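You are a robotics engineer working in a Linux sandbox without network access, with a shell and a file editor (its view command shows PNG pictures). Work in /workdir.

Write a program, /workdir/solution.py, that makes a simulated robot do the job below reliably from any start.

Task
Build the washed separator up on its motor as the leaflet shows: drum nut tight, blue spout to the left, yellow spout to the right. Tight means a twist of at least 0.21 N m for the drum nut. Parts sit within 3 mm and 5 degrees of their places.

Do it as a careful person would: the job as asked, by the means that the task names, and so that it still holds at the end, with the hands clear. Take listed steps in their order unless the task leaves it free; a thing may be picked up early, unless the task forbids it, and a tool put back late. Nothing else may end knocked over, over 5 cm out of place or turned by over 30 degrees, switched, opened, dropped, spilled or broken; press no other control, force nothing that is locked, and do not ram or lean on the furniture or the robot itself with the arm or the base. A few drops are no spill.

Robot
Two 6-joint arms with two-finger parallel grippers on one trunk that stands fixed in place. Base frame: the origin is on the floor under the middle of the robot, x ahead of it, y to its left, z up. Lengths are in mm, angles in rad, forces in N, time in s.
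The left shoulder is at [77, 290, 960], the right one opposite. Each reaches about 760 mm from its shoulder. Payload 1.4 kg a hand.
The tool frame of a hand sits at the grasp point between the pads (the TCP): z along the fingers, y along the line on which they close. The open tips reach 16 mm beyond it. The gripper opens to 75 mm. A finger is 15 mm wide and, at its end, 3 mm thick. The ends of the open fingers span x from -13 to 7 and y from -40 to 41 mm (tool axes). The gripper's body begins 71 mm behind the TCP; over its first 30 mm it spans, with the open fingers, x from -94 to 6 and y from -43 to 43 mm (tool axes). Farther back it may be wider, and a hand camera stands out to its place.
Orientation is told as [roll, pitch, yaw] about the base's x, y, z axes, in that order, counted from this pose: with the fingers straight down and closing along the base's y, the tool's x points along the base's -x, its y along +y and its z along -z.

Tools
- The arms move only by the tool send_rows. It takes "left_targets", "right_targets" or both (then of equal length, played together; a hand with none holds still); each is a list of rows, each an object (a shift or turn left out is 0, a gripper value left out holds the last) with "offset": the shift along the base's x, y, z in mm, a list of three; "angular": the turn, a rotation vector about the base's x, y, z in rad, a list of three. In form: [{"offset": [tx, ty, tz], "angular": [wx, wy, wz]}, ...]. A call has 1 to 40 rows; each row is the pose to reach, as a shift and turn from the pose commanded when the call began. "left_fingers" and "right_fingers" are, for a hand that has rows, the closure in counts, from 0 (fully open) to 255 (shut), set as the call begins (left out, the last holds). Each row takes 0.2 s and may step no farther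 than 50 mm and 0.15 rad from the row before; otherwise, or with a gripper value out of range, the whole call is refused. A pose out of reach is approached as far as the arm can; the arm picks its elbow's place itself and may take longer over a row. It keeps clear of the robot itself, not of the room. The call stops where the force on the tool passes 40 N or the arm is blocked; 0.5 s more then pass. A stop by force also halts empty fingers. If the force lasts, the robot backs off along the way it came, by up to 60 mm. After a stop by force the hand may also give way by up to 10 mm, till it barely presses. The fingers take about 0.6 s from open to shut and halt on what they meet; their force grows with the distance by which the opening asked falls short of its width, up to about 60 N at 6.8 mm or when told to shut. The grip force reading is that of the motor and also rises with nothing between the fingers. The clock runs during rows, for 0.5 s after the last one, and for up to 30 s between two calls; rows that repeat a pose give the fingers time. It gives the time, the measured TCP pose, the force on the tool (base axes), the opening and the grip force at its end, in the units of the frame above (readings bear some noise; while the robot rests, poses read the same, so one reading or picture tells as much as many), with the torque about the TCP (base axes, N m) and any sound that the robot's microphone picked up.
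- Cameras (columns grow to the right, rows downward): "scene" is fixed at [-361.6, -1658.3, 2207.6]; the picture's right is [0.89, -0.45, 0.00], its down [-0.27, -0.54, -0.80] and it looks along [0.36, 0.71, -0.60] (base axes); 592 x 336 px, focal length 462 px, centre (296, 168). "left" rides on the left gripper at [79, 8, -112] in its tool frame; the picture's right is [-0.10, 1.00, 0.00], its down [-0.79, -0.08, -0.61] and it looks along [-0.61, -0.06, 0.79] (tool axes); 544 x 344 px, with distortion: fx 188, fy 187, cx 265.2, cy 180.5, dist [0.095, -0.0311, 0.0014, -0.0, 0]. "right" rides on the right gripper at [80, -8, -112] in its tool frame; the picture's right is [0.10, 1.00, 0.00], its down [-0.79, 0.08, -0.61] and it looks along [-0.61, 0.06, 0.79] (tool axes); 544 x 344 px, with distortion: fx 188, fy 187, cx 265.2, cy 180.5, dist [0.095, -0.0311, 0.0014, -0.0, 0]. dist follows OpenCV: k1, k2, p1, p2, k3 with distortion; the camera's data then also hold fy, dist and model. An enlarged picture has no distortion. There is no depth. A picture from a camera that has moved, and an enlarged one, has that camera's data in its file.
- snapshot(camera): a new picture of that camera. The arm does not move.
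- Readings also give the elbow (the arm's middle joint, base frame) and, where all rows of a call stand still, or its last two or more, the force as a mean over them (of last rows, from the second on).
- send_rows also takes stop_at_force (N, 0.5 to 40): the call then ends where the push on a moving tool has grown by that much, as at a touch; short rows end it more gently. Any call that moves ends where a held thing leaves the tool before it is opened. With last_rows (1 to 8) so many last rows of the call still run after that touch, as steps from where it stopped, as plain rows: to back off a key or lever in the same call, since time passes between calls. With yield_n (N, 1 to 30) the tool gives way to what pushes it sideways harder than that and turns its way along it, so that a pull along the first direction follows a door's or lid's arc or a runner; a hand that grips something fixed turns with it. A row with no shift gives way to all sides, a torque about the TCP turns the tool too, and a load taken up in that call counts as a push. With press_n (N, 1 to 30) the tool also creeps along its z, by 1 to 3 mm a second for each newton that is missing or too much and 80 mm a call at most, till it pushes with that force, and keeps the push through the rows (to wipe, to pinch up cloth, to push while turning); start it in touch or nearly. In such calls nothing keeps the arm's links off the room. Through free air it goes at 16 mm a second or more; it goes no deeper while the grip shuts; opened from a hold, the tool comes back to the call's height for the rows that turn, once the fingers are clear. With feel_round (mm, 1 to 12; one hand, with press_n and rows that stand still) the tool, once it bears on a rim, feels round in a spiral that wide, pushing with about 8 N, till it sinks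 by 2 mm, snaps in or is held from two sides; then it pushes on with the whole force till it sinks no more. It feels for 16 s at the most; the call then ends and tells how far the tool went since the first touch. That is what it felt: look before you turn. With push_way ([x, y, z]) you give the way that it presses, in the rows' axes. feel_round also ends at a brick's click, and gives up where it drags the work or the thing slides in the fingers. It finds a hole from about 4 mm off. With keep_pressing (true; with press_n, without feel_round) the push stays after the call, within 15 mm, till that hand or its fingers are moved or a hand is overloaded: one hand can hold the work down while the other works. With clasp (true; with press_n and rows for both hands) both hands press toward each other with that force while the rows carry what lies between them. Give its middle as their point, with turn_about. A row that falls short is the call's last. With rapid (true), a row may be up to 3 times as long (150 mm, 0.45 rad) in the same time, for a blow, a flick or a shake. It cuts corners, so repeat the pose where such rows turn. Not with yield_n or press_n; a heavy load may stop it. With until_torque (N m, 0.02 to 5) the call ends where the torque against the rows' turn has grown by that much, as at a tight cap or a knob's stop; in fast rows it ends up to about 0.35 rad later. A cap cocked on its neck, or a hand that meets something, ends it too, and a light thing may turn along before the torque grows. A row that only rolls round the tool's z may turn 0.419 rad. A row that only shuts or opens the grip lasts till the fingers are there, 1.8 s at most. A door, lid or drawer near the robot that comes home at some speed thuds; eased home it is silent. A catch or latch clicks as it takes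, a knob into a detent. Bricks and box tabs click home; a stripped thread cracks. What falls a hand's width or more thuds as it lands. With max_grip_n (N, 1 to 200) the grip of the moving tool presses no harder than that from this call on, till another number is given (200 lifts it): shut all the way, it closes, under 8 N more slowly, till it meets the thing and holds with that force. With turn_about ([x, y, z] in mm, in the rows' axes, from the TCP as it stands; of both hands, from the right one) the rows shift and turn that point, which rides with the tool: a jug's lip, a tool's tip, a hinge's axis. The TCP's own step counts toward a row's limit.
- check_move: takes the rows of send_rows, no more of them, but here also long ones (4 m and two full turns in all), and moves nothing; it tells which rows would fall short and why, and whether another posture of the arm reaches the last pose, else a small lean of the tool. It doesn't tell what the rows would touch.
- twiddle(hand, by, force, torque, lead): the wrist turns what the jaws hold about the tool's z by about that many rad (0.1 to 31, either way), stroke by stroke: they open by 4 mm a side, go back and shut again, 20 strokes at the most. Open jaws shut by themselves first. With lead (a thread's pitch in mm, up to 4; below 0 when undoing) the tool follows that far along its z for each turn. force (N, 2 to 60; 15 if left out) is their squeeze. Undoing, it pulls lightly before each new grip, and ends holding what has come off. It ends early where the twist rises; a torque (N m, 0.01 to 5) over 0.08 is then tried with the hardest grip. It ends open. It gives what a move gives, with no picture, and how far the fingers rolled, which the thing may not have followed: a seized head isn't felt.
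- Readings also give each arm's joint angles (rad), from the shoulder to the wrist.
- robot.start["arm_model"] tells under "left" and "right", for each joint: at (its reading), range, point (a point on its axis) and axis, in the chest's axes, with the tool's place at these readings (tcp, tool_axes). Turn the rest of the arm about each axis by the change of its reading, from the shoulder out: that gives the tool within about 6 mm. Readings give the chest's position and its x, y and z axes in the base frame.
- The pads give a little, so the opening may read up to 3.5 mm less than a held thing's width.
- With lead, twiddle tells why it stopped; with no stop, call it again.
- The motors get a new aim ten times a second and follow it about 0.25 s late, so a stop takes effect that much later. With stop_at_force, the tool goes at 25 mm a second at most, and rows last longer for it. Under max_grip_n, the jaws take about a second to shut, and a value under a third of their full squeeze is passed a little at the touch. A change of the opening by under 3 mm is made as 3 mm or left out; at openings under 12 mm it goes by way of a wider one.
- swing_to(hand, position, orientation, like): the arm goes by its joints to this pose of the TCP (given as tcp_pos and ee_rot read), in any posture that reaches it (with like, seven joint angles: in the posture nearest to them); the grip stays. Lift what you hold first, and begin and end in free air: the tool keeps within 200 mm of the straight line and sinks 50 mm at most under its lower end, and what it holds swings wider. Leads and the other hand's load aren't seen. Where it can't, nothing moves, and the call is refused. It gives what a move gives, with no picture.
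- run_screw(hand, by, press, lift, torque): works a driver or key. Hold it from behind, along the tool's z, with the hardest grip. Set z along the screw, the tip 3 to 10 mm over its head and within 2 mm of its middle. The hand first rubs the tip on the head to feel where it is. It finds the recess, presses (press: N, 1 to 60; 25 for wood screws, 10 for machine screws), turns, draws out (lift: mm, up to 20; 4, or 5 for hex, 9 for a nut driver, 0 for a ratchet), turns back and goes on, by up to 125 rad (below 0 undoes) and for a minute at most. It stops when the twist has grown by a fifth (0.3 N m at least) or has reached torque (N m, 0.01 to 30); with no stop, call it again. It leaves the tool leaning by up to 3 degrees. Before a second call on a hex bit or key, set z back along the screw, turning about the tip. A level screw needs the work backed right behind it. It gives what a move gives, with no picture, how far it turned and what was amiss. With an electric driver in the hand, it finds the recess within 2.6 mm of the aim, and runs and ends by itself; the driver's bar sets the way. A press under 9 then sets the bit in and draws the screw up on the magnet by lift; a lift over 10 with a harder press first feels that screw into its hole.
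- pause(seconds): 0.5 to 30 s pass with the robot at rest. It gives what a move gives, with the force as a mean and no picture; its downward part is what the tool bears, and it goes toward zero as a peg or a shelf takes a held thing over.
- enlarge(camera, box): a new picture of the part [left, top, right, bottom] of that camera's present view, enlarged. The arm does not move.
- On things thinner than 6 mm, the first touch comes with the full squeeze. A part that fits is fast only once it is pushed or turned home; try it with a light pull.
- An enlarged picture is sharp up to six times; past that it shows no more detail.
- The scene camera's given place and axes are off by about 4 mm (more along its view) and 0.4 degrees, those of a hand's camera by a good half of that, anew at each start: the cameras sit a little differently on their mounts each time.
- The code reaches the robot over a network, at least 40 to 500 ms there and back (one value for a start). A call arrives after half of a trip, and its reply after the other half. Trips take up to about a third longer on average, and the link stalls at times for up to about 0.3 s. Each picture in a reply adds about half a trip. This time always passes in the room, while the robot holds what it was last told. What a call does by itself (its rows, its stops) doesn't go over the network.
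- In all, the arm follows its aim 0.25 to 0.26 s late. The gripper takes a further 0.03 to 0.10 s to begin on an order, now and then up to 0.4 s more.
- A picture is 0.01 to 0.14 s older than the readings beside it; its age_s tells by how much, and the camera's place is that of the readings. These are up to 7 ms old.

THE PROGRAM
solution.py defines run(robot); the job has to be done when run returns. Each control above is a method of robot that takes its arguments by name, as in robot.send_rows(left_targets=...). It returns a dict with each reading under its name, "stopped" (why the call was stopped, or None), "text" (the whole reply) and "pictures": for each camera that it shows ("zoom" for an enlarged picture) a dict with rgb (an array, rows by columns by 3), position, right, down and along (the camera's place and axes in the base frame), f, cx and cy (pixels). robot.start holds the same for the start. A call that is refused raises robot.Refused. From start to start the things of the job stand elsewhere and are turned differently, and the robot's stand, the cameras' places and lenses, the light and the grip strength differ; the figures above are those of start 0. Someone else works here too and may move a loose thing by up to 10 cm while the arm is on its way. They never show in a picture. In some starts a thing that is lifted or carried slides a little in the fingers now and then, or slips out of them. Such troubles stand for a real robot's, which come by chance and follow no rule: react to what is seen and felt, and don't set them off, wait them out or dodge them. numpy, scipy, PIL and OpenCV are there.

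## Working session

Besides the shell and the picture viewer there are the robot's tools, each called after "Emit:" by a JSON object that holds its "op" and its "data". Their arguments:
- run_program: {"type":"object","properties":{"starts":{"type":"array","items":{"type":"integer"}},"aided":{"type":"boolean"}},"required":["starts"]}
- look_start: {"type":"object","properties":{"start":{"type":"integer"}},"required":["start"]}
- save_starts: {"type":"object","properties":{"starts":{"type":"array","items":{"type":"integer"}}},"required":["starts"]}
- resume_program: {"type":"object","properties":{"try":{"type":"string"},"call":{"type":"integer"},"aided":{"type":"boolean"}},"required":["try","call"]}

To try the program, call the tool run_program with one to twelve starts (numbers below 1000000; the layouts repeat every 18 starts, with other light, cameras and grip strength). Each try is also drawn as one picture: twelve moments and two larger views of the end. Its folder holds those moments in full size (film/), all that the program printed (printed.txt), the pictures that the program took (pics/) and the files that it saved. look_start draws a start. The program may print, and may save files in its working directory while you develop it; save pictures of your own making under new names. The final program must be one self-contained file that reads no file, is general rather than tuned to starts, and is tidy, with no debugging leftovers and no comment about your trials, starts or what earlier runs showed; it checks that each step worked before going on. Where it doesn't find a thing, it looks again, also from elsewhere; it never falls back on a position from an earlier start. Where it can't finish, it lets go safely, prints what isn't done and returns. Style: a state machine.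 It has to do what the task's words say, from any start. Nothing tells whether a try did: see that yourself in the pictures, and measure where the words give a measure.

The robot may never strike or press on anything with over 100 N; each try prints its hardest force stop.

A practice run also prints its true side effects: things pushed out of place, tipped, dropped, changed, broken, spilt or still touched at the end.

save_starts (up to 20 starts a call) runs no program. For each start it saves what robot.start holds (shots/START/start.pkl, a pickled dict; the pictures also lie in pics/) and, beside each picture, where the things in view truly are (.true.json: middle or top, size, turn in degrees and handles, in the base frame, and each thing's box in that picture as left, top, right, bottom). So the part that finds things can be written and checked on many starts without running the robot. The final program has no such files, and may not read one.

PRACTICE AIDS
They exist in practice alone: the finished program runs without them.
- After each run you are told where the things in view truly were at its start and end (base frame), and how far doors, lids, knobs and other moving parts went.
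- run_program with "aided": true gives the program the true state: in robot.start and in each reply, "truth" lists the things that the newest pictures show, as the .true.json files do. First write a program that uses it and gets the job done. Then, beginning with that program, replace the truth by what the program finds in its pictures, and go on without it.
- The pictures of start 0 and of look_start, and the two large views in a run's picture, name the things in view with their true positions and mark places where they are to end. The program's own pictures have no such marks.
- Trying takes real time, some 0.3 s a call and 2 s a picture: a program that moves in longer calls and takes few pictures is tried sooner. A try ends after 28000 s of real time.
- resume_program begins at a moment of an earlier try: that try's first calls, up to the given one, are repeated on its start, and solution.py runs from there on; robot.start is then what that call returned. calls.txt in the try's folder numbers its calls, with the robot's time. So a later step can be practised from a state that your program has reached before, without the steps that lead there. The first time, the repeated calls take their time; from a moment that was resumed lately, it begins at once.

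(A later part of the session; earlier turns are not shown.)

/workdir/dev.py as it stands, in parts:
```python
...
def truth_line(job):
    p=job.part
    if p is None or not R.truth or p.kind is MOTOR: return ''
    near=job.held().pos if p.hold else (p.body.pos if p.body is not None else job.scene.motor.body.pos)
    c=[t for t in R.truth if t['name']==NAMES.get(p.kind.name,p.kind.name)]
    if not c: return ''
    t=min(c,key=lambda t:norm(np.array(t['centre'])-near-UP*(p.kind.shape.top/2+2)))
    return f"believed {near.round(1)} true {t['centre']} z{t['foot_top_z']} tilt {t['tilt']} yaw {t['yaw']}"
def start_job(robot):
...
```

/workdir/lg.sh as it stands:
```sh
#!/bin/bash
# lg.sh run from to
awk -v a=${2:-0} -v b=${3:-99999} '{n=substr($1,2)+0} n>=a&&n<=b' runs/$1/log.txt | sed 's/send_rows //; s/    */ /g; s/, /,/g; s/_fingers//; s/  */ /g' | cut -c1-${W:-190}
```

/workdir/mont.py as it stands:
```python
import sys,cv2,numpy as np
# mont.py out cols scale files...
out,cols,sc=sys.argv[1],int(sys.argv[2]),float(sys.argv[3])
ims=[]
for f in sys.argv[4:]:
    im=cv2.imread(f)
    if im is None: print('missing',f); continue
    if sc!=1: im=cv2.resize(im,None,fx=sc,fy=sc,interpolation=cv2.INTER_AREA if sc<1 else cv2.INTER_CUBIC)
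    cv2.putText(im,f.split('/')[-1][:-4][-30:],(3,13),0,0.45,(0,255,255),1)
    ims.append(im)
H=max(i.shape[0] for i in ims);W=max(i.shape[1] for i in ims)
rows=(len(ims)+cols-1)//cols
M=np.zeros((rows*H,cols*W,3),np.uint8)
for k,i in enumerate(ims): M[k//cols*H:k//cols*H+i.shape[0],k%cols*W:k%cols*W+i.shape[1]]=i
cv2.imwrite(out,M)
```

Emit:
{"op": "run_program", "data": {"starts": [23,24,43,26,27,28,29,30,31,32,33,34], "aided": true}}

```text
start 23: the program ran to its end; ended at 1107 s after 593 calls; force stops 0; side effects: none; picture: runs/033_start23/film.png
truly, at the start (base frame, mm): drum base middle [331.0, 241.0, 771.0], turned -1.0 degrees; rubber ring middle [521.0, -214.0, 752.0], turned -92.0 degrees; cone disc middle [444.0, 53.0, 758.0], turned -92.0 degrees; cone disc middle [441.0, -35.0, 758.0], turned -92.0 degrees; cone disc middle [437.0, -123.0, 758.0], turned -92.0 degrees; cone disc middle [433.0, -211.0, 758.0], turned -92.0 degrees; cone disc middle [532.0, 49.0, 758.0], turned -92.0 degrees; cone disc middle [528.0, -38.0, 758.0], turned -92.0 degrees; dividing disc middle [525.0, -126.0, 763.0], turned -92.0 degrees; drum cover middle [208.0, 65.0, 754.0], turned -139.0 degrees; skim milk spout middle [313.0, 405.0, 747.0], turned 91.0 degrees; cream spout middle [504.0, 386.0, 755.0], turned -179.0 degrees; float chamber middle [317.0, 591.0, 751.0], turned 105.0 degrees; float middle [326.0, 25.0, 741.0], turned 101.0 degrees; milk bowl middle [565.0, 612.0, 769.0], turned -164.0 degrees; milk plug middle [339.0, -207.0, 780.0], turned -70.0 degrees
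truly, at the end (base frame, mm): drum base middle [445.0, 200.0, 858.0], turned 11.0 degrees; rubber ring middle [445.0, 199.0, 837.0], turned -39.0 degrees; cone disc middle [444.0, 200.0, 851.0], turned -65.0 degrees; cone disc middle [444.0, 200.0, 845.0], turned -51.0 degrees; cone disc middle [445.0, 200.0, 860.0], turned -51.0 degrees; cone disc middle [444.0, 200.0, 854.0], turned -18.0 degrees; cone disc middle [444.0, 200.0, 857.0], turned -73.0 degrees; cone disc middle [444.0, 200.0, 848.0], turned -58.0 degrees; dividing disc middle [445.0, 200.0, 868.0], turned -60.0 degrees; drum cover middle [444.0, 199.0, 863.0], turned 137.0 degrees; skim milk spout middle [443.0, 238.0, 846.0], turned 92.0 degrees; cream spout middle [446.0, 159.0, 882.0], turned -88.0 degrees; float chamber middle [444.0, 198.0, 922.0], turned 46.0 degrees; float middle [444.0, 200.0, 922.0], turned 131.0 degrees; milk bowl middle [443.0, 198.0, 974.0], turned 130.0 degrees; milk plug middle [443.0, 199.0, 985.0], turned -24.0 degrees
Trouble in state approach: the drum cover is not where it was
Trouble in state turn_nut: the drum nut does not get tight
The separator is built.
ended in None milk plug 593 calls

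start 24: the program ran to its end; ended at 1128 s after 627 calls; force stops 0; side effects: none; picture: runs/033_start24/film.png
truly, at the start (base frame, mm): drum base middle [374.0, 155.0, 771.0], turned 177.0 degrees; rubber ring middle [596.0, -327.0, 752.0], turned -91.0 degrees; cone disc middle [514.0, -61.0, 758.0], turned -91.0 degrees; cone disc middle [512.0, -149.0, 758.0], turned -91.0 degrees; cone disc middle [510.0, -237.0, 758.0], turned -91.0 degrees; cone disc middle [508.0, -325.0, 758.0], turned -91.0 degrees; cone disc middle [602.0, -63.0, 758.0], turned -91.0 degrees; cone disc middle [600.0, -151.0, 758.0], turned -91.0 degrees; dividing disc middle [598.0, -239.0, 763.0], turned -91.0 degrees; drum cover middle [344.0, 43.0, 754.0], turned -93.0 degrees; skim milk spout middle [352.0, 314.0, 747.0], turned 88.0 degrees; cream spout middle [579.0, 257.0, 755.0], turned -21.0 degrees; float chamber middle [353.0, 554.0, 751.0], turned 122.0 degrees; float middle [387.0, -146.0, 741.0], turned 109.0 degrees; milk bowl middle [673.0, 525.0, 769.0], turned 53.0 degrees; milk plug middle [369.0, -228.0, 780.0], turned -91.0 degrees
truly, at the end (base frame, mm): drum base middle [545.0, 100.0, 858.0], turned 141.0 degrees; cone disc middle [545.0, 100.0, 851.0], turned -81.0 degrees; cone disc middle [545.0, 100.0, 848.0], turned -81.0 degrees; cone disc middle [545.0, 100.0, 845.0], turned -59.0 degrees; cone disc middle [545.0, 100.0, 854.0], turned -88.0 degrees; drum cover middle [545.0, 100.0, 863.0], turned -71.0 degrees; skim milk spout middle [547.0, 138.0, 846.0], turned 88.0 degrees; cream spout middle [543.0, 60.0, 882.0], turned -93.0 degrees; float chamber middle [544.0, 100.0, 922.0], turned 62.0 degrees; float middle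 [542.0, 101.0, 922.0], turned 139.0 degrees; milk bowl middle [543.0, 100.0, 974.0], turned -12.0 degrees; milk plug middle [543.0, 100.0, 985.0], turned -54.0 degrees; drum nut middle [545.0, 100.0, 893.0], turned -80.0 degrees; plug stand middle [368.0, -227.0, 742.0], turned -91.0 degrees
Trouble in state approach: the drum base is not where it was
Trouble in state check: the milk plug does not sit right
The separator is built.
ended in None milk plug 627 calls

start 43: the program ran to its end; ended at 1074 s after 696 calls; force stops 0; side effects: none; picture: runs/033_start43/film.png
truly, at the start (base frame, mm): drum base middle [413.0, 113.0, 771.0], turned 144.0 degrees; rubber ring middle [565.0, -309.0, 752.0], turned -87.0 degrees; cone disc middle [462.0, -50.0, 758.0], turned -87.0 degrees; cone disc middle [467.0, -138.0, 758.0], turned -87.0 degrees; cone disc middle [472.0, -226.0, 758.0], turned -87.0 degrees; cone disc middle [477.0, -314.0, 758.0], turned -87.0 degrees; cone disc middle [550.0, -45.0, 758.0], turned -87.0 degrees; cone disc middle [555.0, -133.0, 758.0], turned -87.0 degrees; dividing disc middle [560.0, -221.0, 763.0], turned -87.0 degrees; drum cover middle [347.0, 2.0, 754.0], turned -69.0 degrees; skim milk spout middle [377.0, 312.0, 747.0], turned 82.0 degrees; cream spout middle [638.0, 253.0, 755.0], turned -21.0 degrees; float chamber middle [364.0, 619.0, 751.0], turned 125.0 degrees; float middle [338.0, -312.0, 741.0], turned 31.0 degrees; milk bowl middle [563.0, 488.0, 769.0], turned -76.0 degrees; milk plug middle [347.0, -216.0, 780.0], turned -83.0 degrees
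truly, at the end (base frame, mm): drum base middle [545.0, 100.0, 858.0], turned 146.0 degrees; rubber ring middle [545.0, 100.0, 837.0], turned -71.0 degrees; cone disc middle [546.0, 100.0, 854.0], turned -77.0 degrees; cone disc middle [546.0, 101.0, 860.0], turned -77.0 degrees; cone disc middle [545.0, 101.0, 848.0], turned -61.0 degrees; cone disc middle [546.0, 101.0, 857.0], turned -77.0 degrees; cone disc middle [546.0, 100.0, 845.0], turned -76.0 degrees; cone disc middle [545.0, 101.0, 851.0], turned -53.0 degrees; dividing disc middle [546.0, 100.0, 868.0], turned -51.0 degrees; drum cover middle [546.0, 101.0, 863.0], turned -50.0 degrees; skim milk spout middle [547.0, 140.0, 846.0], turned 88.0 degrees; cream spout middle [546.0, 62.0, 882.0], turned -90.0 degrees; float chamber middle [547.0, 102.0, 922.0], turned 58.0 degrees; float middle [546.0, 103.0, 922.0], turned 60.0 degrees; milk bowl middle [546.0, 101.0, 974.0], turned -109.0 degrees; milk plug middle [546.0, 101.0, 985.0], turned -46.0 degrees
Trouble in state turn_nut: the drum nut does not get tight
Trouble in state check: the milk bowl does not sit right
The separator is built.
ended in None milk plug 696 calls

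start 26: the program ran to its end; ended at 696 s after 522 calls; force stops 0; side effects: none; picture: runs/033_start26/film.png
truly, at the start (base frame, mm): drum base middle [366.0, 181.0, 771.0], turned 87.0 degrees; rubber ring middle [557.0, -294.0, 752.0], turned -92.0 degrees; cone disc middle [477.0, -28.0, 758.0], turned -92.0 degrees; cone disc middle [475.0, -116.0, 758.0], turned -92.0 degrees; cone disc middle [472.0, -204.0, 758.0], turned -92.0 degrees; cone disc middle [469.0, -291.0, 758.0], turned -92.0 degrees; cone disc middle [565.0, -30.0, 758.0], turned -92.0 degrees; cone disc middle [563.0, -118.0, 758.0], turned -92.0 degrees; dividing disc middle [560.0, -206.0, 763.0], turned -92.0 degrees; drum cover middle [362.0, 68.0, 754.0], turned -97.0 degrees; skim milk spout middle [384.0, 354.0, 747.0], turned 99.0 degrees; cream spout middle [582.0, 280.0, 755.0], turned 178.0 degrees; float chamber middle [427.0, 547.0, 751.0], turned -104.0 degrees; float middle [318.0, -317.0, 741.0], turned -157.0 degrees; milk bowl middle [646.0, 483.0, 769.0], turned 55.0 degrees; milk plug middle [354.0, -191.0, 780.0], turned -85.0 degrees
truly, at the end (base frame, mm): drum base middle [545.0, 150.0, 858.0], turned 72.0 degrees; rubber ring middle [545.0, 145.0, 838.0], turned -69.0 degrees; cone disc middle [477.0, -28.0, 758.0], turned -92.0 degrees; cone disc middle [475.0, -116.0, 758.0], turned -92.0 degrees; cone disc middle [546.0, 150.0, 857.0], turned -32.0 degrees; dividing disc middle [560.0, -206.0, 763.0], turned -92.0 degrees; drum cover middle [311.0, -9.0, 754.0], turned -95.0 degrees; skim milk spout middle [384.0, 354.0, 747.0], turned 99.0 degrees; cream spout middle [582.0, 280.0, 755.0], turned 178.0 degrees; float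 chamber middle [427.0, 547.0, 751.0], turned -104.0 degrees; float middle [318.0, -317.0, 741.0], turned -157.0 degrees; milk bowl middle [646.0, 483.0, 769.0], turned 55.0 degrees; milk plug middle [354.0, -191.0, 780.0], turned -85.0 degrees; drum nut middle [470.0, 52.0, 735.0], turned -5.0 degrees; plug stand middle [354.0, -191.0, 742.0], turned -85.0 degrees
Trouble in state carry: the arm was stopped: stopped in row 6 (left hand): the held thing left the tool; the commanded pose is now the measured one
Trouble in state check: the cone disc does not sit right
Trouble in state check: the cone disc does not sit right
Trouble in state approach: the cone disc is not where it was
Trouble in state search: the cone disc is not to be seen
Trouble in state search: the cone disc is not to be seen
Trouble in state search: the cone disc is not to be seen
Trouble in state search: the cone disc is not to be seen
Not done: cone disc, cone disc, cone disc, dividing disc, drum cover, drum nut, blue spout, yellow spout, float chamber, float, milk bowl, milk plug.
ended in None cone disc 522 calls

start 27: the program ran to its end; ended at 1058 s after 610 calls; force stops 0; side effects: none; picture: runs/033_start27/film.png
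truly, at the start (base frame, mm): drum base middle [378.0, -219.0, 771.0], turned 149.0 degrees; rubber ring middle [618.0, -507.0, 752.0], turned -84.0 degrees; cone disc middle [501.0, -255.0, 758.0], turned -84.0 degrees; cone disc middle [511.0, -342.0, 758.0], turned -84.0 degrees; cone disc middle [521.0, -430.0, 758.0], turned -84.0 degrees; cone disc middle [530.0, -517.0, 758.0], turned -84.0 degrees; cone disc middle [589.0, -245.0, 758.0], turned -84.0 degrees; cone disc middle [598.0, -332.0, 758.0], turned -84.0 degrees; dividing disc middle [608.0, -420.0, 763.0], turned -84.0 degrees; drum cover middle [350.0, -87.0, 754.0], turned -15.0 degrees; skim milk spout middle [428.0, 80.0, 747.0], turned 97.0 degrees; cream spout middle [666.0, 48.0, 755.0], turned -37.0 degrees; float chamber middle [348.0, 310.0, 751.0], turned -38.0 degrees; float middle [372.0, -617.0, 741.0], turned -68.0 degrees; milk bowl middle [640.0, 293.0, 769.0], turned 115.0 degrees; milk plug middle [346.0, -446.0, 780.0], turned -125.0 degrees
truly, at the end (base frame, mm): skim milk spout middle [547.0, -61.0, 846.0], turned 88.0 degrees; cream spout middle [544.0, -138.0, 882.0], turned -92.0 degrees; float chamber middle [544.0, -99.0, 922.0], turned -82.0 degrees; milk bowl middle [544.0, -100.0, 974.0], turned 52.0 degrees; milk plug middle [544.0, -100.0, 985.0], turned -35.0 degrees; plug stand middle [346.0, -446.0, 742.0], turned -125.0 degrees; drying board middle [560.0, -381.0, 750.0], turned -84.0 degrees
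The separator is built.
ended in None milk plug 610 calls

start 28: the program ran to its end; ended at 957 s after 589 calls; force stops 0; side effects: none; picture: runs/033_start28/film.png
truly, at the start (base frame, mm): drum base middle [464.0, 329.0, 771.0], turned -149.0 degrees; rubber ring middle [526.0, -261.0, 752.0], turned -98.0 degrees; cone disc middle [475.0, 12.0, 758.0], turned -98.0 degrees; cone disc middle [463.0, -75.0, 758.0], turned -98.0 degrees; cone disc middle [451.0, -162.0, 758.0], turned -98.0 degrees; cone disc middle [439.0, -250.0, 758.0], turned -98.0 degrees; cone disc middle [562.0, 0.0, 758.0], turned -98.0 degrees; cone disc middle [550.0, -87.0, 758.0], turned -98.0 degrees; dividing disc middle [538.0, -174.0, 763.0], turned -98.0 degrees; drum cover middle [318.0, 36.0, 754.0], turned -109.0 degrees; skim milk spout middle [338.0, 343.0, 747.0], turned 89.0 degrees; cream spout middle [632.0, 284.0, 755.0], turned -92.0 degrees; float chamber middle [352.0, 551.0, 751.0], turned 62.0 degrees; float middle [285.0, -65.0, 741.0], turned -120.0 degrees; milk bowl middle [605.0, 532.0, 769.0], turned -155.0 degrees; milk plug middle [326.0, -238.0, 780.0], turned -120.0 degrees
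truly, at the end (base frame, mm): drum base middle [495.0, 150.0, 858.0], turned 172.0 degrees; cone disc middle [496.0, 150.0, 853.0], turned -85.0 degrees; cone disc middle [496.0, 150.0, 856.0], turned -78.0 degrees; cone disc middle [495.0, 150.0, 859.0], turned -71.0 degrees; cone disc middle [495.0, 150.0, 850.0], turned -102.0 degrees; cone disc middle [495.0, 150.0, 847.0], turned -80.0 degrees; dividing disc middle [496.0, 150.0, 870.0], turned -69.0 degrees; drum cover middle [496.0, 151.0, 864.0], turned -104.0 degrees; skim milk spout middle [494.0, 189.0, 846.0], turned 90.0 degrees; cream spout middle [495.0, 111.0, 882.0], turned -90.0 degrees; float chamber middle [495.0, 151.0, 922.0], turned 2.0 degrees; float middle [494.0, 152.0, 922.0], turned -66.0 degrees; milk bowl middle [494.0, 151.0, 974.0], turned 164.0 degrees; milk plug middle [493.0, 151.0, 985.0], turned -75.0 degrees; drum nut middle [495.0, 150.0, 893.0], turned 109.0 degrees; plug stand middle [325.0, -238.0, 742.0], turned -120.0 degrees
Trouble in state check: the cone disc does not sit right
Trouble in state seat: the drum cover does not go home
The separator is built.
ended in None milk plug 589 calls

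start 29: the program ran to its end; ended at 1014 s after 665 calls; force stops 0; side effects: none; picture: runs/033_start29/film.png
truly, at the start (base frame, mm): drum base middle [405.0, 140.0, 771.0], turned -128.0 degrees; rubber ring middle [619.0, -324.0, 752.0], turned -87.0 degrees; cone disc middle [515.0, -66.0, 758.0], turned -87.0 degrees; cone disc middle [521.0, -154.0, 758.0], turned -87.0 degrees; cone disc middle [526.0, -242.0, 758.0], turned -87.0 degrees; cone disc middle [531.0, -329.0, 758.0], turned -87.0 degrees; cone disc middle [603.0, -61.0, 758.0], turned -87.0 degrees; cone disc middle [608.0, -149.0, 758.0], turned -87.0 degrees; dividing disc middle [614.0, -236.0, 763.0], turned -87.0 degrees; drum cover middle [400.0, 9.0, 754.0], turned 108.0 degrees; skim milk spout middle [412.0, 325.0, 747.0], turned 72.0 degrees; cream spout middle [626.0, 272.0, 755.0], turned -27.0 degrees; float chamber middle [470.0, 528.0, 751.0], turned -83.0 degrees; float middle [397.0, -353.0, 741.0], turned 179.0 degrees; milk bowl middle [664.0, 538.0, 769.0], turned -13.0 degrees; milk plug middle [317.0, -282.0, 780.0], turned -94.0 degrees
truly, at the end (base frame, mm): drum base middle [545.0, 100.0, 858.0], turned -129.0 degrees; rubber ring middle [543.0, 97.0, 838.0], turned -57.0 degrees; drum cover middle [546.0, 100.0, 864.0], turned 123.0 degrees; skim milk spout middle [545.0, 139.0, 846.0], turned 89.0 degrees; cream spout middle [558.0, 137.0, 882.0], turned 72.0 degrees; float chamber middle [470.0, 528.0, 751.0], turned -83.0 degrees; float middle [397.0, -353.0, 741.0], turned 179.0 degrees; milk bowl middle [664.0, 538.0, 769.0], turned -13.0 degrees; milk plug middle [317.0, -282.0, 780.0], turned -94.0 degrees; drum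 nut middle [545.0, 100.0, 894.0], turned 115.0 degrees; plug stand middle [317.0, -282.0, 742.0], turned -94.0 degrees
Trouble in state check: the dividing disc does not sit right
Trouble in state grasp: the blue spout is not in the hand
Trouble in state check: the yellow spout does not sit right
Trouble in state check: the yellow spout does not sit right
Trouble in state check: the yellow spout does not sit right
Trouble in state check: the yellow spout does not sit right
Trouble in state check: the yellow spout does not sit right
Trouble in state check: the yellow spout does not sit right
Not done: yellow spout, float chamber, float, milk bowl, milk plug.
ended in None yellow spout 665 calls

start 30: the program ran to its end; ended at 618 s after 451 calls; force stops 0; side effects: none; picture: runs/033_start30/film.png
truly, at the start (base frame, mm): drum base middle [441.0, 148.0, 771.0], turned -25.0 degrees; rubber ring middle [612.0, -303.0, 752.0], turned -84.0 degrees; cone disc middle [496.0, -50.0, 758.0], turned -84.0 degrees; cone disc middle [506.0, -137.0, 758.0], turned -84.0 degrees; cone disc middle [515.0, -225.0, 758.0], turned -84.0 degrees; cone disc middle [524.0, -312.0, 758.0], turned -84.0 degrees; cone disc middle [584.0, -40.0, 758.0], turned -84.0 degrees; cone disc middle [593.0, -128.0, 758.0], turned -84.0 degrees; dividing disc middle [602.0, -215.0, 763.0], turned -84.0 degrees; drum cover middle [332.0, 97.0, 754.0], turned 95.0 degrees; skim milk spout middle [375.0, 304.0, 747.0], turned 90.0 degrees; cream spout middle [715.0, 260.0, 755.0], turned 171.0 degrees; float chamber middle [365.0, 477.0, 751.0], turned 95.0 degrees; float middle [448.0, -425.0, 741.0], turned 160.0 degrees; milk bowl middle [661.0, 508.0,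 769.0], turned -113.0 degrees; milk plug middle [340.0, -275.0, 780.0], turned -94.0 degrees
truly, at the end (base frame, mm): drum base middle [545.0, 100.0, 858.0], turned -31.0 degrees; rubber ring middle [543.0, 98.0, 838.0], turned -37.0 degrees; cone disc middle [496.0, -50.0, 758.0], turned -84.0 degrees; cone disc middle [505.0, -137.0, 758.0], turned -84.0 degrees; cone disc middle [515.0, -225.0, 758.0], turned -84.0 degrees; cone disc middle [524.0, -312.0, 758.0], turned -84.0 degrees; cone disc middle [545.0, 101.0, 847.0], turned -99.0 degrees; cone disc middle [593.0, -128.0, 758.0], turned -84.0 degrees; dividing disc middle [602.0, -215.0, 763.0], turned -84.0 degrees; drum cover middle [332.0, 97.0, 754.0], turned 95.0 degrees; skim milk spout middle [375.0, 304.0, 747.0], turned 90.0 degrees; cream spout middle [715.0, 260.0, 755.0], turned 171.0 degrees; float chamber middle [365.0, 477.0, 751.0], turned 95.0 degrees; float middle [448.0, -425.0, 741.0], turned 160.0 degrees; milk bowl middle [661.0, 508.0, 769.0], turned -113.0 degrees; milk plug middle [340.0, -275.0, 780.0], turned -94.0 degrees
Trouble in state check: the cone disc does not sit right
Trouble in state grasp: the cone disc is not in the hand
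Trouble in state search: the cone disc is not to be seen
Trouble in state search: the cone disc is not to be seen
Trouble in state search: the cone disc is not to be seen
Trouble in state search: the cone disc is not to be seen
Not done: cone disc, cone disc, cone disc, cone disc, cone disc, cone disc, dividing disc, drum cover, drum nut, blue spout, yellow spout, float chamber, float, milk bowl, milk plug.
ended in None cone disc 451 calls

start 31: the program ran to its end; ended at 989 s after 618 calls; force stops 0; side effects: none; picture: runs/033_start31/film.png
truly, at the start (base frame, mm): drum base middle [352.0, 136.0, 771.0], turned 115.0 degrees; rubber ring middle [578.0, -308.0, 752.0], turned -91.0 degrees; cone disc middle [495.0, -42.0, 758.0], turned -91.0 degrees; cone disc middle [494.0, -130.0, 758.0], turned -91.0 degrees; cone disc middle [492.0, -218.0, 758.0], turned -91.0 degrees; cone disc middle [490.0, -306.0, 758.0], turned -91.0 degrees; cone disc middle [583.0, -44.0, 758.0], turned -91.0 degrees; cone disc middle [582.0, -132.0, 758.0], turned -91.0 degrees; dividing disc middle [580.0, -220.0, 763.0], turned -91.0 degrees; drum cover middle [348.0, 31.0, 754.0], turned -106.0 degrees; skim milk spout middle [382.0, 308.0, 747.0], turned 93.0 degrees; cream spout middle [616.0, 296.0, 755.0], turned 18.0 degrees; float chamber middle [428.0, 540.0, 751.0], turned -48.0 degrees; float middle [378.0, -212.0, 741.0], turned 42.0 degrees; milk bowl middle [692.0, 527.0, 769.0], turned -82.0 degrees; milk plug middle [354.0, -302.0, 780.0], turned -119.0 degrees
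truly, at the end (base frame, mm): skim milk spout middle [543.0, 138.0, 846.0], turned 93.0 degrees; cream spout middle [547.0, 61.0, 882.0], turned -86.0 degrees; float chamber middle [543.0, 100.0, 922.0], turned -100.0 degrees; milk bowl middle [543.0, 100.0, 974.0], turned -157.0 degrees; milk plug middle [542.0, 100.0, 985.0], turned -75.0 degrees; plug stand middle [352.0, -298.0, 742.0], turned -119.0 degrees
Trouble in state check: the dividing disc does not sit right
The separator is built.
ended in None milk plug 618 calls

start 32: the program ran to its end; ended at 984 s after 640 calls; force stops 0; side effects: none; picture: runs/033_start32/film.png
truly, at the start (base frame, mm): drum base middle [359.0, 130.0, 771.0], turned 118.0 degrees; rubber ring middle [562.0, -288.0, 752.0], turned -93.0 degrees; cone disc middle [490.0, -20.0, 758.0], turned -93.0 degrees; cone disc middle [485.0, -108.0, 758.0], turned -93.0 degrees; cone disc middle [480.0, -195.0, 758.0], turned -93.0 degrees; cone disc middle [475.0, -283.0, 758.0], turned -93.0 degrees; cone disc middle [578.0, -25.0, 758.0], turned -93.0 degrees; cone disc middle [573.0, -113.0, 758.0], turned -93.0 degrees; dividing disc middle [568.0, -200.0, 763.0], turned -93.0 degrees; drum cover middle [324.0, -25.0, 754.0], turned -161.0 degrees; skim milk spout middle [375.0, 354.0, 747.0], turned 90.0 degrees; cream spout middle [644.0, 367.0, 755.0], turned -13.0 degrees; float chamber middle [394.0, 532.0, 751.0], turned -176.0 degrees; float middle [354.0, -146.0, 741.0], turned -154.0 degrees; milk bowl middle [590.0, 592.0, 769.0], turned -144.0 degrees; milk plug middle [376.0, -235.0, 780.0], turned -95.0 degrees
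truly, at the end (base frame, mm): skim milk spout middle [545.0, 189.0, 846.0], turned 89.0 degrees; cream spout middle [543.0, 111.0, 882.0], turned -93.0 degrees; float chamber middle [544.0, 151.0, 922.0], turned 132.0 degrees; milk bowl middle [544.0, 151.0, 974.0], turned 170.0 degrees; milk plug middle [543.0, 151.0, 985.0], turned -49.0 degrees; drum nut middle [545.0, 150.0, 893.0], turned -157.0 degrees; plug stand middle [375.0, -233.0, 742.0], turned -95.0 degrees
Trouble in state approach: the drum cover is not where it was
Trouble in state check: the float does not sit right
The separator is built.
ended in None milk plug 640 calls

start 33: the program ran to its end; ended at 361 s after 255 calls; force stops 0; side effects: none; picture: runs/033_start33/film.png
truly, at the start (base frame, mm): drum base middle [433.0, 118.0, 771.0], turned -29.0 degrees; rubber ring middle [625.0, -330.0, 752.0], turned -83.0 degrees; cone disc middle [504.0, -80.0, 758.0], turned -83.0 degrees; cone disc middle [516.0, -167.0, 758.0], turned -83.0 degrees; cone disc middle [527.0, -254.0, 758.0], turned -83.0 degrees; cone disc middle [538.0, -341.0, 758.0], turned -83.0 degrees; cone disc middle [592.0, -68.0, 758.0], turned -83.0 degrees; cone disc middle [603.0, -156.0, 758.0], turned -83.0 degrees; dividing disc middle [614.0, -243.0, 763.0], turned -83.0 degrees; drum cover middle [390.0, 12.0, 754.0], turned 1.0 degrees; skim milk spout middle [393.0, 304.0, 747.0], turned 88.0 degrees; cream spout middle [577.0, 257.0, 755.0], turned -3.0 degrees; float chamber middle [464.0, 510.0, 751.0], turned -154.0 degrees; float middle [339.0, -77.0, 741.0], turned 78.0 degrees; milk bowl middle [687.0, 562.0, 769.0], turned 104.0 degrees; milk plug middle [399.0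, -255.0, 780.0], turned -73.0 degrees
truly, at the end (base frame, mm): drum base middle [545.0, 100.0, 858.0], turned -29.0 degrees; rubber ring middle [544.0, 100.0, 837.0], turned -35.0 degrees; cone disc middle [505.0, -80.0, 758.0], turned -83.0 degrees; cone disc middle [516.0, -168.0, 758.0], turned -83.0 degrees; cone disc middle [526.0, -253.0, 762.0], turned -93.0 degrees; cone disc middle [545.0, 100.0, 848.0], turned -39.0 degrees; cone disc middle [603.0, -156.0, 758.0], turned -83.0 degrees; dividing disc middle [614.0, -244.0, 763.0], turned -83.0 degrees; drum cover middle [390.0, 12.0, 754.0], turned 1.0 degrees; skim milk spout middle [393.0, 304.0, 747.0], turned 88.0 degrees; cream spout middle [577.0, 257.0, 755.0], turned -3.0 degrees; float chamber middle [464.0, 510.0, 751.0], turned -154.0 degrees; float middle [339.0, -77.0, 741.0], turned 78.0 degrees; milk bowl middle [687.0, 562.0, 769.0], turned 104.0 degrees; milk plug middle [399.0, -255.0, 780.0], turned -73.0 degrees; drum nut middle [312.0, -11.0, 735.0], turned -20.0 degrees
Trouble in state grasp: the cone disc is not in the hand
Trouble in state search: the cone disc is not to be seen
Trouble in state choose: no grip on the cone disc is in reach
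Trouble in state choose: no grip on the cone disc is in reach
Trouble in state choose: no grip on the cone disc is in reach
Trouble in state choose: no grip on the cone disc is in reach
Not done: cone disc, cone disc, cone disc, cone disc, dividing disc, drum cover, drum nut, blue spout, yellow spout, float chamber, float, milk bowl, milk plug.
ended in None cone disc 255 calls

start 34: the program ran to its end; ended at 292 s after 195 calls; force stops 0; side effects: none; picture: runs/033_start34/film.png
truly, at the start (base frame, mm): drum base middle [369.0, 185.0, 771.0], turned -94.0 degrees; rubber ring middle [570.0, -274.0, 752.0], turned -92.0 degrees; cone disc middle [490.0, -7.0, 758.0], turned -92.0 degrees; cone disc middle [487.0, -95.0, 758.0], turned -92.0 degrees; cone disc middle [485.0, -183.0, 758.0], turned -92.0 degrees; cone disc middle [482.0, -271.0, 758.0], turned -92.0 degrees; cone disc middle [578.0, -10.0, 758.0], turned -92.0 degrees; cone disc middle [575.0, -98.0, 758.0], turned -92.0 degrees; dividing disc middle [572.0, -186.0, 763.0], turned -92.0 degrees; drum cover middle [377.0, 92.0, 754.0], turned -9.0 degrees; skim milk spout middle [394.0, 351.0, 747.0], turned 81.0 degrees; cream spout middle [597.0, 291.0, 755.0], turned 161.0 degrees; float chamber middle [415.0, 653.0, 751.0], turned -105.0 degrees; float middle [357.0, -97.0, 741.0], turned -123.0 degrees; milk bowl middle [685.0, 589.0, 769.0], turned 59.0 degrees; milk plug middle [362.0, -188.0, 780.0], turned -64.0 degrees
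truly, at the end (base frame, mm): drum base middle [520.0, 157.0, 865.0], turned -143.0 degrees; rubber ring middle [523.0, 155.0, 846.0], turned -134.0 degrees; cone disc middle [490.0, -7.0, 758.0], turned -92.0 degrees; cone disc middle [487.0, -95.0, 758.0], turned -92.0 degrees; cone disc middle [485.0, -183.0, 758.0], turned -92.0 degrees; cone disc middle [482.0, -271.0, 758.0], turned -92.0 degrees; cone disc middle [578.0, -10.0, 758.0], turned -92.0 degrees; cone disc middle [523.0, 157.0, 855.0], turned -86.0 degrees; dividing disc middle [572.0, -186.0, 763.0], turned -92.0 degrees; drum cover middle [377.0, 92.0, 754.0], turned -9.0 degrees; skim milk spout middle [394.0, 351.0, 747.0], turned 81.0 degrees; cream spout middle [597.0, 291.0, 755.0], turned 161.0 degrees; float chamber middle [415.0, 653.0, 751.0], turned -105.0 degrees; float middle [357.0, -97.0, 741.0], turned -123.0 degrees; milk bowl middle [685.0, 589.0, 769.0], turned 59.0 degrees; milk plug middle [362.0, -188.0, 780.0], turned -64.0 degrees
Trouble in state check: the cone disc does not sit right
Trouble in state check: the cone disc does not sit right
Trouble in state align: the separator does not look as it should
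Trouble in state align: the cone disc is not to be seen in the hand
Trouble in state align: the cone disc is not to be seen in the hand
Trouble in state align: the cone disc is not to be seen in the hand
Not done: cone disc, cone disc, cone disc, cone disc, cone disc, cone disc, dividing disc, drum cover, drum nut, blue spout, yellow spout, float chamber, float, milk bowl, milk plug.
ended in None cone disc 195 calls
```

```bash
cd /workdir; pkill -f 'top -b' ; pkill -f 'seq 1 200'; awk 'NR%200<26' /tmp/top.log | cut -c1-100 | sed -n '27,52p;105,130p'; for s in 23 24 43 26 27 28 29 30 31 32 33 34; do echo $s $(stat -c %y runs/033_start$s/log.txt | cut -c12-19); done
```

```text
08:44:02
top - 08:44:07 up 14:36,  0 users,  load average: 1.16, 0.58, 0.23
Tasks: 131 total, 2 running, 129 sleep, 0 d-sleep, 0 stopped, 0 zombie
%Cpu(s): 18.2 us,  1.9 sy,  0.0 ni, 79.7 id,  0.0 wa,  0.0 hi,  0.2 si,  0.0 st 
MiB Mem :   3984.7 total,   1366.8 free,   2000.3 used,    864.7 buff/cache     
MiB Swap:      0.0 total,      0.0 free,      0.0 used.   1984.5 avail Mem 

  PID USER      PR  NI    VIRT    RES    SHR S  %CPU  %MEM     TIME+ COMMAND
 6736 agent     20   0  523452 181368  58632 S   7.8   4.4   0:12.22 python3.13
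 6687 agent     20   0  515196 173384  58880 S   5.2   4.2   0:14.32 python3.13
 6744 agent     20   0  523752 181676  58508 S   5.2   4.5   0:13.06 python3.13
 6695 agent     20   0  539108 197084  58640 S   3.6   4.8   0:15.13 python3.13
 6728 agent     20   0  493964 183372  57372 R   3.6   4.5   0:14.55 python3.13
 6652 agent     20   0  520048 177908  58536 S   3.4   4.4   0:13.71 python3.13
 6679 agent     20   0  543196 201288  58772 S   2.6   4.9   0:14.74 python3.13
 6703 agent     20   0  530988 189020  58692 S   2.0   4.6   0:17.27 python3.13
 6720 agent     20   0  523792 181768  58688 S   1.6   4.5   0:13.13 python3.13
 3025 root      20   0       0      0      0 I   1.2   0.0   0:45.89 kdamond.0
    1 root      10 -10   83468  27476   9888 S   0.8   0.7   2:58.45 process_a+
  442 root      20   0   20944  15232   5556 S   0.4   0.4   2:45.65 python3.13
 6665 agent     20   0   19376  15780   8772 S   0.4   0.4   0:00.89 python3.13
 6692 agent     20   0   19432  15896   8796 S   0.4   0.4   0:00.76 python3.13
 6717 agent     20   0   19600  16048   8804 S   0.4   0.4   0:00.70 python3.13
               total        used        free      shared  buff/cache   available
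Mem:            3984        2000        1366          13         864        1984
Mem:            3984        1959        1470          13         804        2024
09:02:08
top - 09:02:13 up 14:54,  0 users,  load average: 0.18, 0.31, 0.35
Tasks: 118 total, 1 running, 117 sleep, 0 d-sleep, 0 stopped, 0 zombie
%Cpu(s):  3.5 us,  1.0 sy,  0.0 ni, 94.8 id,  0.0 wa,  0.0 hi,  0.0 si,  0.7 st 
MiB Mem :   3984.7 total,   2158.7 free,   1679.5 used,    402.3 buff/cache     
MiB Swap:      0.0 total,      0.0 free,      0.0 used.   2305.2 avail Mem 

  PID USER      PR  NI    VIRT    RES    SHR S  %CPU  %MEM     TIME+ COMMAND
 6703 agent     20   0  538412 196816  58896 S   5.4   4.8   1:23.74 python3.13
    1 root      10 -10   78232  23388   9888 S   0.8   0.6   3:09.28 process_a+
 3025 root      20   0       0      0      0 I   0.8   0.0   0:59.81 kdamond.0
 6720 agent     20   0  538176 196596  58976 S   0.8   4.8   0:36.32 python3.13
 6700 agent     20   0   19396  15812   8784 S   0.4   0.4   0:03.75 python3.13
  442 root      20   0   20944  15232   5556 S   0.2   0.4   2:49.84 python3.13
 6668 agent     20   0  536652 194796  58612 S   0.2   4.8   0:33.97 python3.13
 6676 agent     20   0   19556  15952   8800 S   0.2   0.4   0:02.61 python3.13
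 6679 agent     20   0  535888 194332  58976 S   0.2   4.8   0:36.33 python3.13
 6692 agent     20   0   19432  15932   8796 S   0.2   0.4   0:02.65 python3.13
 6695 agent     20   0  542188 200568  58916 S   0.2   4.9   0:36.08 python3.13
 6717 agent     20   0   19600  16088   8804 S   0.2   0.4   0:02.73 python3.13
 6733 agent     20   0   19352  15712   8756 S   0.2   0.4   0:02.83 python3.13
 6904 root      20   0       0      0      0 I   0.2   0.0   0:00.21 kworker/0+
    2 root      20   0       0      0      0 S   0.0   0.0   0:00.01 kthreadd
               total        used        free      shared  buff/cache   available
Mem:            3984        1679        2158          13         402        2305
Mem:            3984        1531        2435          13         272        2453
23 09:32:25
24 09:32:23
43 09:41:54
26 09:02:41
27 09:31:04
28 09:25:16
29 09:44:21
30 08:59:24
31 09:41:35
32 09:24:17
33 08:52:01
34 08:48:59
```

```bash
cd /workdir; for s in 23 24 43 26 27 28 29 30 31 32 33 34; do echo "## $s"; W=175 ./lg.sh 033_start$s | grep -E 'rubber|at mouth|inserted|felt|TROUBLE|== choose' | awk '/plan rubber/{p=1} p{print} /== choose rubber/{if(p)exit}' | grep -E 'plan|held|sits|== (insert|release|check|choose)|felt|TROUB' | sed 's/rubber ring//; s/ believed / b/; s/ yaw.*//'; done
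```

```text
## 23
[98 136s] plan  right -1 (7,44) (45,44) 2.6 
[109 158s] held  0.99 [1.94 0.24 0.83] [ 2.78 -2.8 ]
[109 158s] == insert  b[446.3 199.1 921.5] true [446.0,197.0,924.0] z[919.0,929.0] tilt 4
[115 168s] == release  b[443.2 198.7 841.7] true [444.0,198.0,844.0] z[842.0,847.0] tilt 1
[117 171s] == check  b[444.5 199.7 834.1] true [444.0,198.0,838.0] z[835.0,841.0] tilt 1
[118 171s] sits  [-0.74 -1.37 1.5 ] 1.4 0.0 0.83 293
[118 171s] == choose  b[444.5 198.4 834.1] true [444.0,198.0,838.0] z[835.0,841.0] tilt 1
## 24
[105 158s] plan  right -1 (0,44) (30,44) 2.6 
[115 179s] held  0.97 [-0.62 0.29 -2.43] [-0.55 -3.82]
[115 179s] == insert  b[548.5 101.6 918.6] true [546.0,100.0,923.0] z[918.0,928.0] tilt 4
[120 188s] == release  b[546.7 100. 840.6] true [544.0,99.0,846.0] z[844.0,849.0] tilt 0
[122 192s] == check  b[547.1 100.7 832.5] true [544.0,99.0,837.0] z[835.0,839.0] tilt 0
[123 192s] sits  [-0.67 -0.65 0.77] 0.4 0.0 0.72 295
[123 192s] == choose  b[546.4 100.8 832.4] true [544.0,99.0,837.0] z[835.0,839.0] tilt 0
## 43
[81 90s] plan  right -1 (15,48) (37,48) 2.6 
[91 108s] held  0.96 [ 1.45 0.79 -1.51] [ 1.38 -2.27]
[91 108s] == insert  b[549.7 101.9 926.7] true [546.0,98.0,930.0] z[927.0,934.0] tilt 2
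[97 116s] == release  b[546.2 101. 841.4] true [543.0,98.0,845.0] z[843.0,847.0] tilt 1
[99 119s] == check  b[547.2 101.6 833.1] true [542.0,98.0,838.0] z[835.0,841.0] tilt 1
[100 119s] sits  [-2.42 -1.76 1.61] 1.5 0.0 0.96 290
[100 119s] == choose  b[547. 99.7 833.2] true [542.0,98.0,838.0] z[835.0,841.0] tilt 1
## 26
[120 152s] plan  right -1 (15,48) (37,48) 2.6 
[131 171s] held  0.92 [ 2.19 1.72 -2.46] [ 0.62 -2.29]
[131 171s] == insert  b[548.9 153.1 919.4] true [544.0,148.0,923.0] z[920.0,926.0] tilt 2
[135 177s] == release  b[547.1 150.7 843. ] true [544.0,147.0,846.0] z[840.0,851.0] tilt 4
[137 180s] == check  b[547.6 150.6 833.8] true [544.0,147.0,838.0] z[835.0,841.0] tilt 1
[138 180s] sits  [-1.05 -2.36 1.27] 1.5 0.0 0.87 293
[138 180s] == choose  b[546.4 149.4 833.7] true [544.0,147.0,838.0] z[835.0,841.0] tilt 1
## 27
[107 148s] plan  right 1 (-8,28) (22,28) 1.9 
[120 169s] held  0.95 [ 3.09 0.67 -0.05] [-0.91 -0.42]
[120 169s] == insert  b[ 550.4 -100.2 918.2] true [548.0,-101.0,923.0] z[920.0,925.0] tilt 1
[127 180s] == release  b[545.5 -99.7 841.9] true [544.0,-100.0,846.0] z[844.0,849.0] tilt 1
[129 183s] == check  b[ 546.3 -100. 832.4] true [544.0,-100.0,838.0] z[835.0,841.0] tilt 1
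[130 183s] sits  [-0.98 0.57 1.21] 1.5 0.0 0.85 241
[130 183s] == choose  b[ 545.9 -100.4 832.6] true [544.0,-100.0,838.0] z[835.0,841.0] tilt 1
## 28
[88 107s] plan  right -1 (7,48) (45,48) 2.6 
[98 126s] held  0.96 [-0.73 1.46 0.09] [ 2.6 -2.67]
[98 126s] == insert  b[492.7 151.9 923.4] true [492.0,148.0,927.0] z[922.0,931.0] tilt 3
[102 132s] == release  b[494. 149.6 844.9] true [494.0,146.0,850.0] z[847.0,852.0] tilt 0
[104 136s] == check  b[494. 149.8 833.6] true [494.0,146.0,838.0] z[835.0,841.0] tilt 1
[105 136s] sits  [-0.96 -3.53 1.44] 1.5 0.0 0.93 282
[105 136s] == choose  b[493.6 150.8 834.5] true [494.0,146.0,838.0] z[835.0,841.0] tilt 1
## 29
[118 139s] plan  right -1 (0,44) (30,44) 2.6 
[129 159s] held  1.0 [ 1.35 0.99 -1.48] [ 1.6 -1.45]
[129 159s] == insert  b[546. 99.7 919.3] true [544.0,96.0,922.0] z[919.0,926.0] tilt 2
[136 168s] == release  b[543.4 100.1 839.3] true [542.0,98.0,843.0] z[841.0,846.0] tilt 1
[138 172s] == check  b[545.2 100.3 833.9] true [542.0,98.0,838.0] z[835.0,841.0] tilt 2
[139 172s] sits  [-2.42 -2. 1.6 ] 1.6 0.0 0.95 290
[139 172s] == choose  b[544.8 100.6 834.2] true [542.0,98.0,838.0] z[835.0,841.0] tilt 2
## 30
[124 163s] plan  right 1 (0,44) (52,44) 2.6 
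[135 184s] held  0.94 [ 1.21 -0.73 -1.14] [-1.55 0.85]
[135 184s] == insert  b[544.4 97.7 919.1] true [540.0,98.0,923.0] z[920.0,926.0] tilt 2
[140 192s] == release  b[544.7 97.5 839.6] true [540.0,98.0,844.0] z[841.0,847.0] tilt 1
[142 196s] == check  b[545.7 98.5 833.3] true [540.0,98.0,838.0] z[834.0,842.0] tilt 2
[143 196s] sits  [-3.95 -0.65 -0.54] 0.6 0.0 0.66 237
[143 196s] == choose  b[545. 98.6 833.7] true [540.0,98.0,838.0] z[834.0,842.0] tilt 2
## 31
[101 125s] plan  right -1 (0,44) (30,44) 2.6 
[113 145s] held  0.96 [ 0. 0.95 -0.9 ] [ 1.59 -1.83]
[113 145s] == insert  b[545.1 101.5 918.5] true [543.0,99.0,921.0] z[917.0,925.0] tilt 2
[119 154s] == release  b[545. 99.9 842.8] true [544.0,97.0,846.0] z[843.0,849.0] tilt 1
[121 157s] == check  b[545.2 99.8 834.8] true [544.0,97.0,838.0] z[835.0,841.0] tilt 1
[122 157s] sits  [-0.66 -2.66 1.47] 1.5 0.0 0.86 292
[122 157s] == choose  b[544.4 100.4 834.6] true [544.0,97.0,838.0] z[835.0,841.0] tilt 1
## 32
[106 124s] plan  right -1 (7,48) (30,48) 3.3 
[117 143s] held  0.97 [ 2.4 0.95 -1.4 ] [ 1.09 -2.9 ]
[117 143s] == insert  b[549.4 157.2 924.9] true [546.0,151.0,928.0] z[924.0,932.0] tilt 3
[134 164s] == release  b[546.1 153.7 842.6] true [544.0,149.0,847.0] z[844.0,850.0] tilt 1
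[136 167s] == check  b[548.4 153.9 833.8] true [544.0,149.0,838.0] z[835.0,841.0] tilt 1
[138 167s] sits  [ 0.96 2.84 -1.5 ] 1.5 0.0 0.74 187
[138 167s] == choose  b[545.1 152.9 833.9] true [544.0,149.0,838.0] z[835.0,841.0] tilt 1
## 33
[97 129s] plan  right 1 (0,44) (45,44) 2.6 
[107 148s] held  1.0 [ 2.49 -1.04 -1.33] [-3.04 2.71]
[107 148s] == insert  b[551.2 102.4 921.2] true [546.0,100.0,924.0] z[920.0,929.0] tilt 4
[111 155s] == release  b[547.6 101.5 842.1] true [544.0,100.0,846.0] z[843.0,848.0] tilt 1
[113 158s] == check  b[549.5 102.1 833.4] true [544.0,100.0,837.0] z[835.0,839.0] tilt 0
[114 158s] sits  [-1.06 -0.36 0.83] 0.2 0.0 0.67 293
[114 158s] == choose  b[548.1 101.8 832.9] true [544.0,100.0,837.0] z[835.0,839.0] tilt 0
## 34
[102 136s] plan  right -1 (15,48) (30,48) 2.7 
[114 158s] held  0.96 [2.86 0.55 0.22] [ 0.71 -2.71]
[114 158s] == insert  b[549. 151.4 921.3] true [545.0,150.0,926.0] z[922.0,929.0] tilt 3
[120 167s] == release  b[546.7 149.4 839.4] true [545.0,147.0,844.0] z[841.0,846.0] tilt 0
[122 171s] == check  b[548.1 149.3 832.2] true [545.0,147.0,838.0] z[835.0,841.0] tilt 1
[123 171s] sits  [ 0.55 -2.24 1.64] 1.6 0.0 0.92 291
[123 171s] == choose  b[546.1 149.9 832.1] true [545.0,147.0,838.0] z[835.0,841.0] tilt 1
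```

```bash
cd /workdir; python3 mont.py v/a.png 3 0.8 runs/033_start26/v/0131.jpg runs/033_start28/v/0098.jpg runs/033_start30/v/0135.jpg runs/033_start26/v/0138.jpg runs/033_start32/v/0138.jpg runs/033_start30/v/0143.jpg runs/033_start24/v/0123.jpg runs/033_start33/v/0114.jpg runs/033_start28/v/0105.jpg; cat gm.py
```

```text
import os; os.environ['OMP_NUM_THREADS']='1'
exec(open('/workdir/lib.py').read())
from scipy.optimize import least_squares
def mkview(d):
    v=View.__new__(View); v.__dict__.update(d); v.maps={}; v.image=cv2.GaussianBlur(v.rgb.astype(np.float32),(0,0),0.7); return v
def load7():
    L=pickle.load(open('/workdir/runs/007_start7/log.pkl','rb'))
    return {l[0]:(mkview(l[2]),l[3]) for l in L if len(l)>2}
def measure(views,pos,sh,fix=(),tie=(),sig=(6,4,3,2,1.5,1,1),others=(),lee=(4,4,2,.01),zsig=1.0):
    rims0=sh.rims[:,:2].copy(); n=len(rims0); rm=rims0.copy()
    fits=[match(v,Body(sh,pos),lee,others) for v in views]
    poses=[(f.pos,f.rot) for f in fits]
    for it,sg in enumerate(sig):
        obs=[]
        for v,(p,R) in zip(views,poses):
            b=Body(sh,p,R); keep=sh.rims.copy(); fl=sh.flanks; sh.flanks=np.zeros((0,5)); sh.rims[:,3]=np.arange(n)
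            rows=visible_edges(v,b,others,4); sh.rims=keep; sh.flanks=fl
            I=rows[:,7].astype(int); D=unit(rows[:,:3]*FLAT); rows[:,:3]=D*rm[I,:1]+rm[I,1:2]*UP
            P,uv,nr=pixels_and_normals(v,b,rows)
            outward=v.project(P+0.1*D@R.T)-uv
            off,w=v.nearest_edges(uv,nr,rows[:,6]*np.sign((outward*nr).sum(1)),sg); w=w*(v.at(v.hidden,uv)==0)
            obs.append((D,I,uv+off[:,None]*nr,nr,w))
        def res(x,full=False):
            r=x[:2*n].reshape(n,2); o=[]; pr2=[]
            for k,(v,(p,R),(D,I,q,nr,w)) in enumerate(zip(views,poses,obs)):
                d=x[2*n+5*k:][:5]; P=D*r[I,:1]+r[I,1:2]*UP; RR=turn([d[3]/100,d[4]/100,0])@R
                o.append(((v.project(p+d[:3]+P@RR.T)-q)*nr).sum(1)*w)
                pr2+=[RR[:2,2]/.004*1.5,[(p[2]+d[2]-pos[2])/zsig*1.5],(p[:2]+d[:2]-np.mean([pp[0][:2]+x[2*n+5*kk:][:2] for kk,pp in enumerate(poses)],0))/.7*1.5]
            if full: return o
            pr=(r-rims0)*(.3 if it>1 else 2)
            for i,j in fix: pr[i,j]*=300
            e=np.concatenate(o); e=np.sign(e)*np.sqrt(np.log1p((e/(.4*sg))**2))*.4*sg
            return np.concatenate([e,pr.ravel(),[30*(r[a,j]-r[b,j]) for a,b,j in tie]]+pr2)
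        x=least_squares(res,np.r_[rm.ravel(),np.zeros(5*len(views))],max_nfev=15).x
        out=res(x,True); rm=x[:2*n].reshape(n,2)
        poses=[(p+x[2*n+5*k:][:3],turn([*x[2*n+5*k+3:][:2]/100,0])@R) for k,(p,R) in enumerate(poses)]
    e=np.concatenate(out);I=np.concatenate([o[1] for o in obs]);w=np.concatenate([o[4] for o in obs])
    print('  '+'; '.join(f'{r:.2f},{z:.2f} ({((I==i)&(w>0.25)&(abs(e)<.7)).sum()}/{(I==i).sum()})' for i,(r,z) in enumerate(rm)))
    print('  tilt',[np.degrees(R[:2,2]).round(1).tolist() for p,R in poses],[(p-pos).round(1).tolist() for p,R in poses])
    ims=[]
    for v,(p,R),(D,I,q,nr,w) in zip(views,poses,obs):
        im=draw(v,[])
        for u,vv in v.project(p+(D*rm[I,:1]+rm[I,1:2]*UP)@R.T): cv2.circle(im,(int(u*16),int(vv*16)),10,(0,255,0),-1,cv2.LINE_AA,4)
        ims.append(im)
    return ims,poses
def S(profile,rims,flanks=()): return Shape(profile,'pale',[(*r,0,1)[:2]+((r[2],1) if len(r)>2 else (0,1)) for r in rims],flanks,[rims[0][:2]])
def scatter(sets,xr,yr,size=(260,220),label=''):
    im=np.full((size[1],size[0],3),255,np.uint8); f=lambda x,y:(int((x-xr[0])/(xr[1]-xr[0])*size[0]),int((yr[1]-y)/(yr[1]-yr[0])*size[1]))
    cv2.line(im,f(0,yr[0]),f(0,yr[1]),(180,180,180));cv2.line(im,f(xr[0],0),f(xr[1],0),(180,180,180));cv2.rectangle(im,(0,0),size,(0,0,0))
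    for k,(x,y) in enumerate(sets):
        for a,b in zip(x,y): cv2.circle(im,f(a,b),2,[(200,0,0),(0,0,220),(0,150,0),(0,150,200)][k%4],-1)
    cv2.putText(im,f'{label} x{xr} y{yr}',(3,12),0,.35,(0,0,0)); return im
def ray(v,u,w): return unit(v.axes@np.r_[(np.array([u,w])-v.centre)/v.focal,1])
def tri(*obs):
    A=sum(np.eye(3)-np.outer(d,d) for d in [ray(*o) for o in obs]); b=sum((np.eye(3)-np.outer(d,d))@o[0].eye for o in obs for d in [ray(*o)])
    p=np.linalg.solve(A,b); return p,[np.round(o[0].project(p)-o[1:],1).tolist() for o in obs]
def onz(v,u,w,z): d=ray(v,u,w); return v.eye+d*(z-v.eye[2])/d[2]
```

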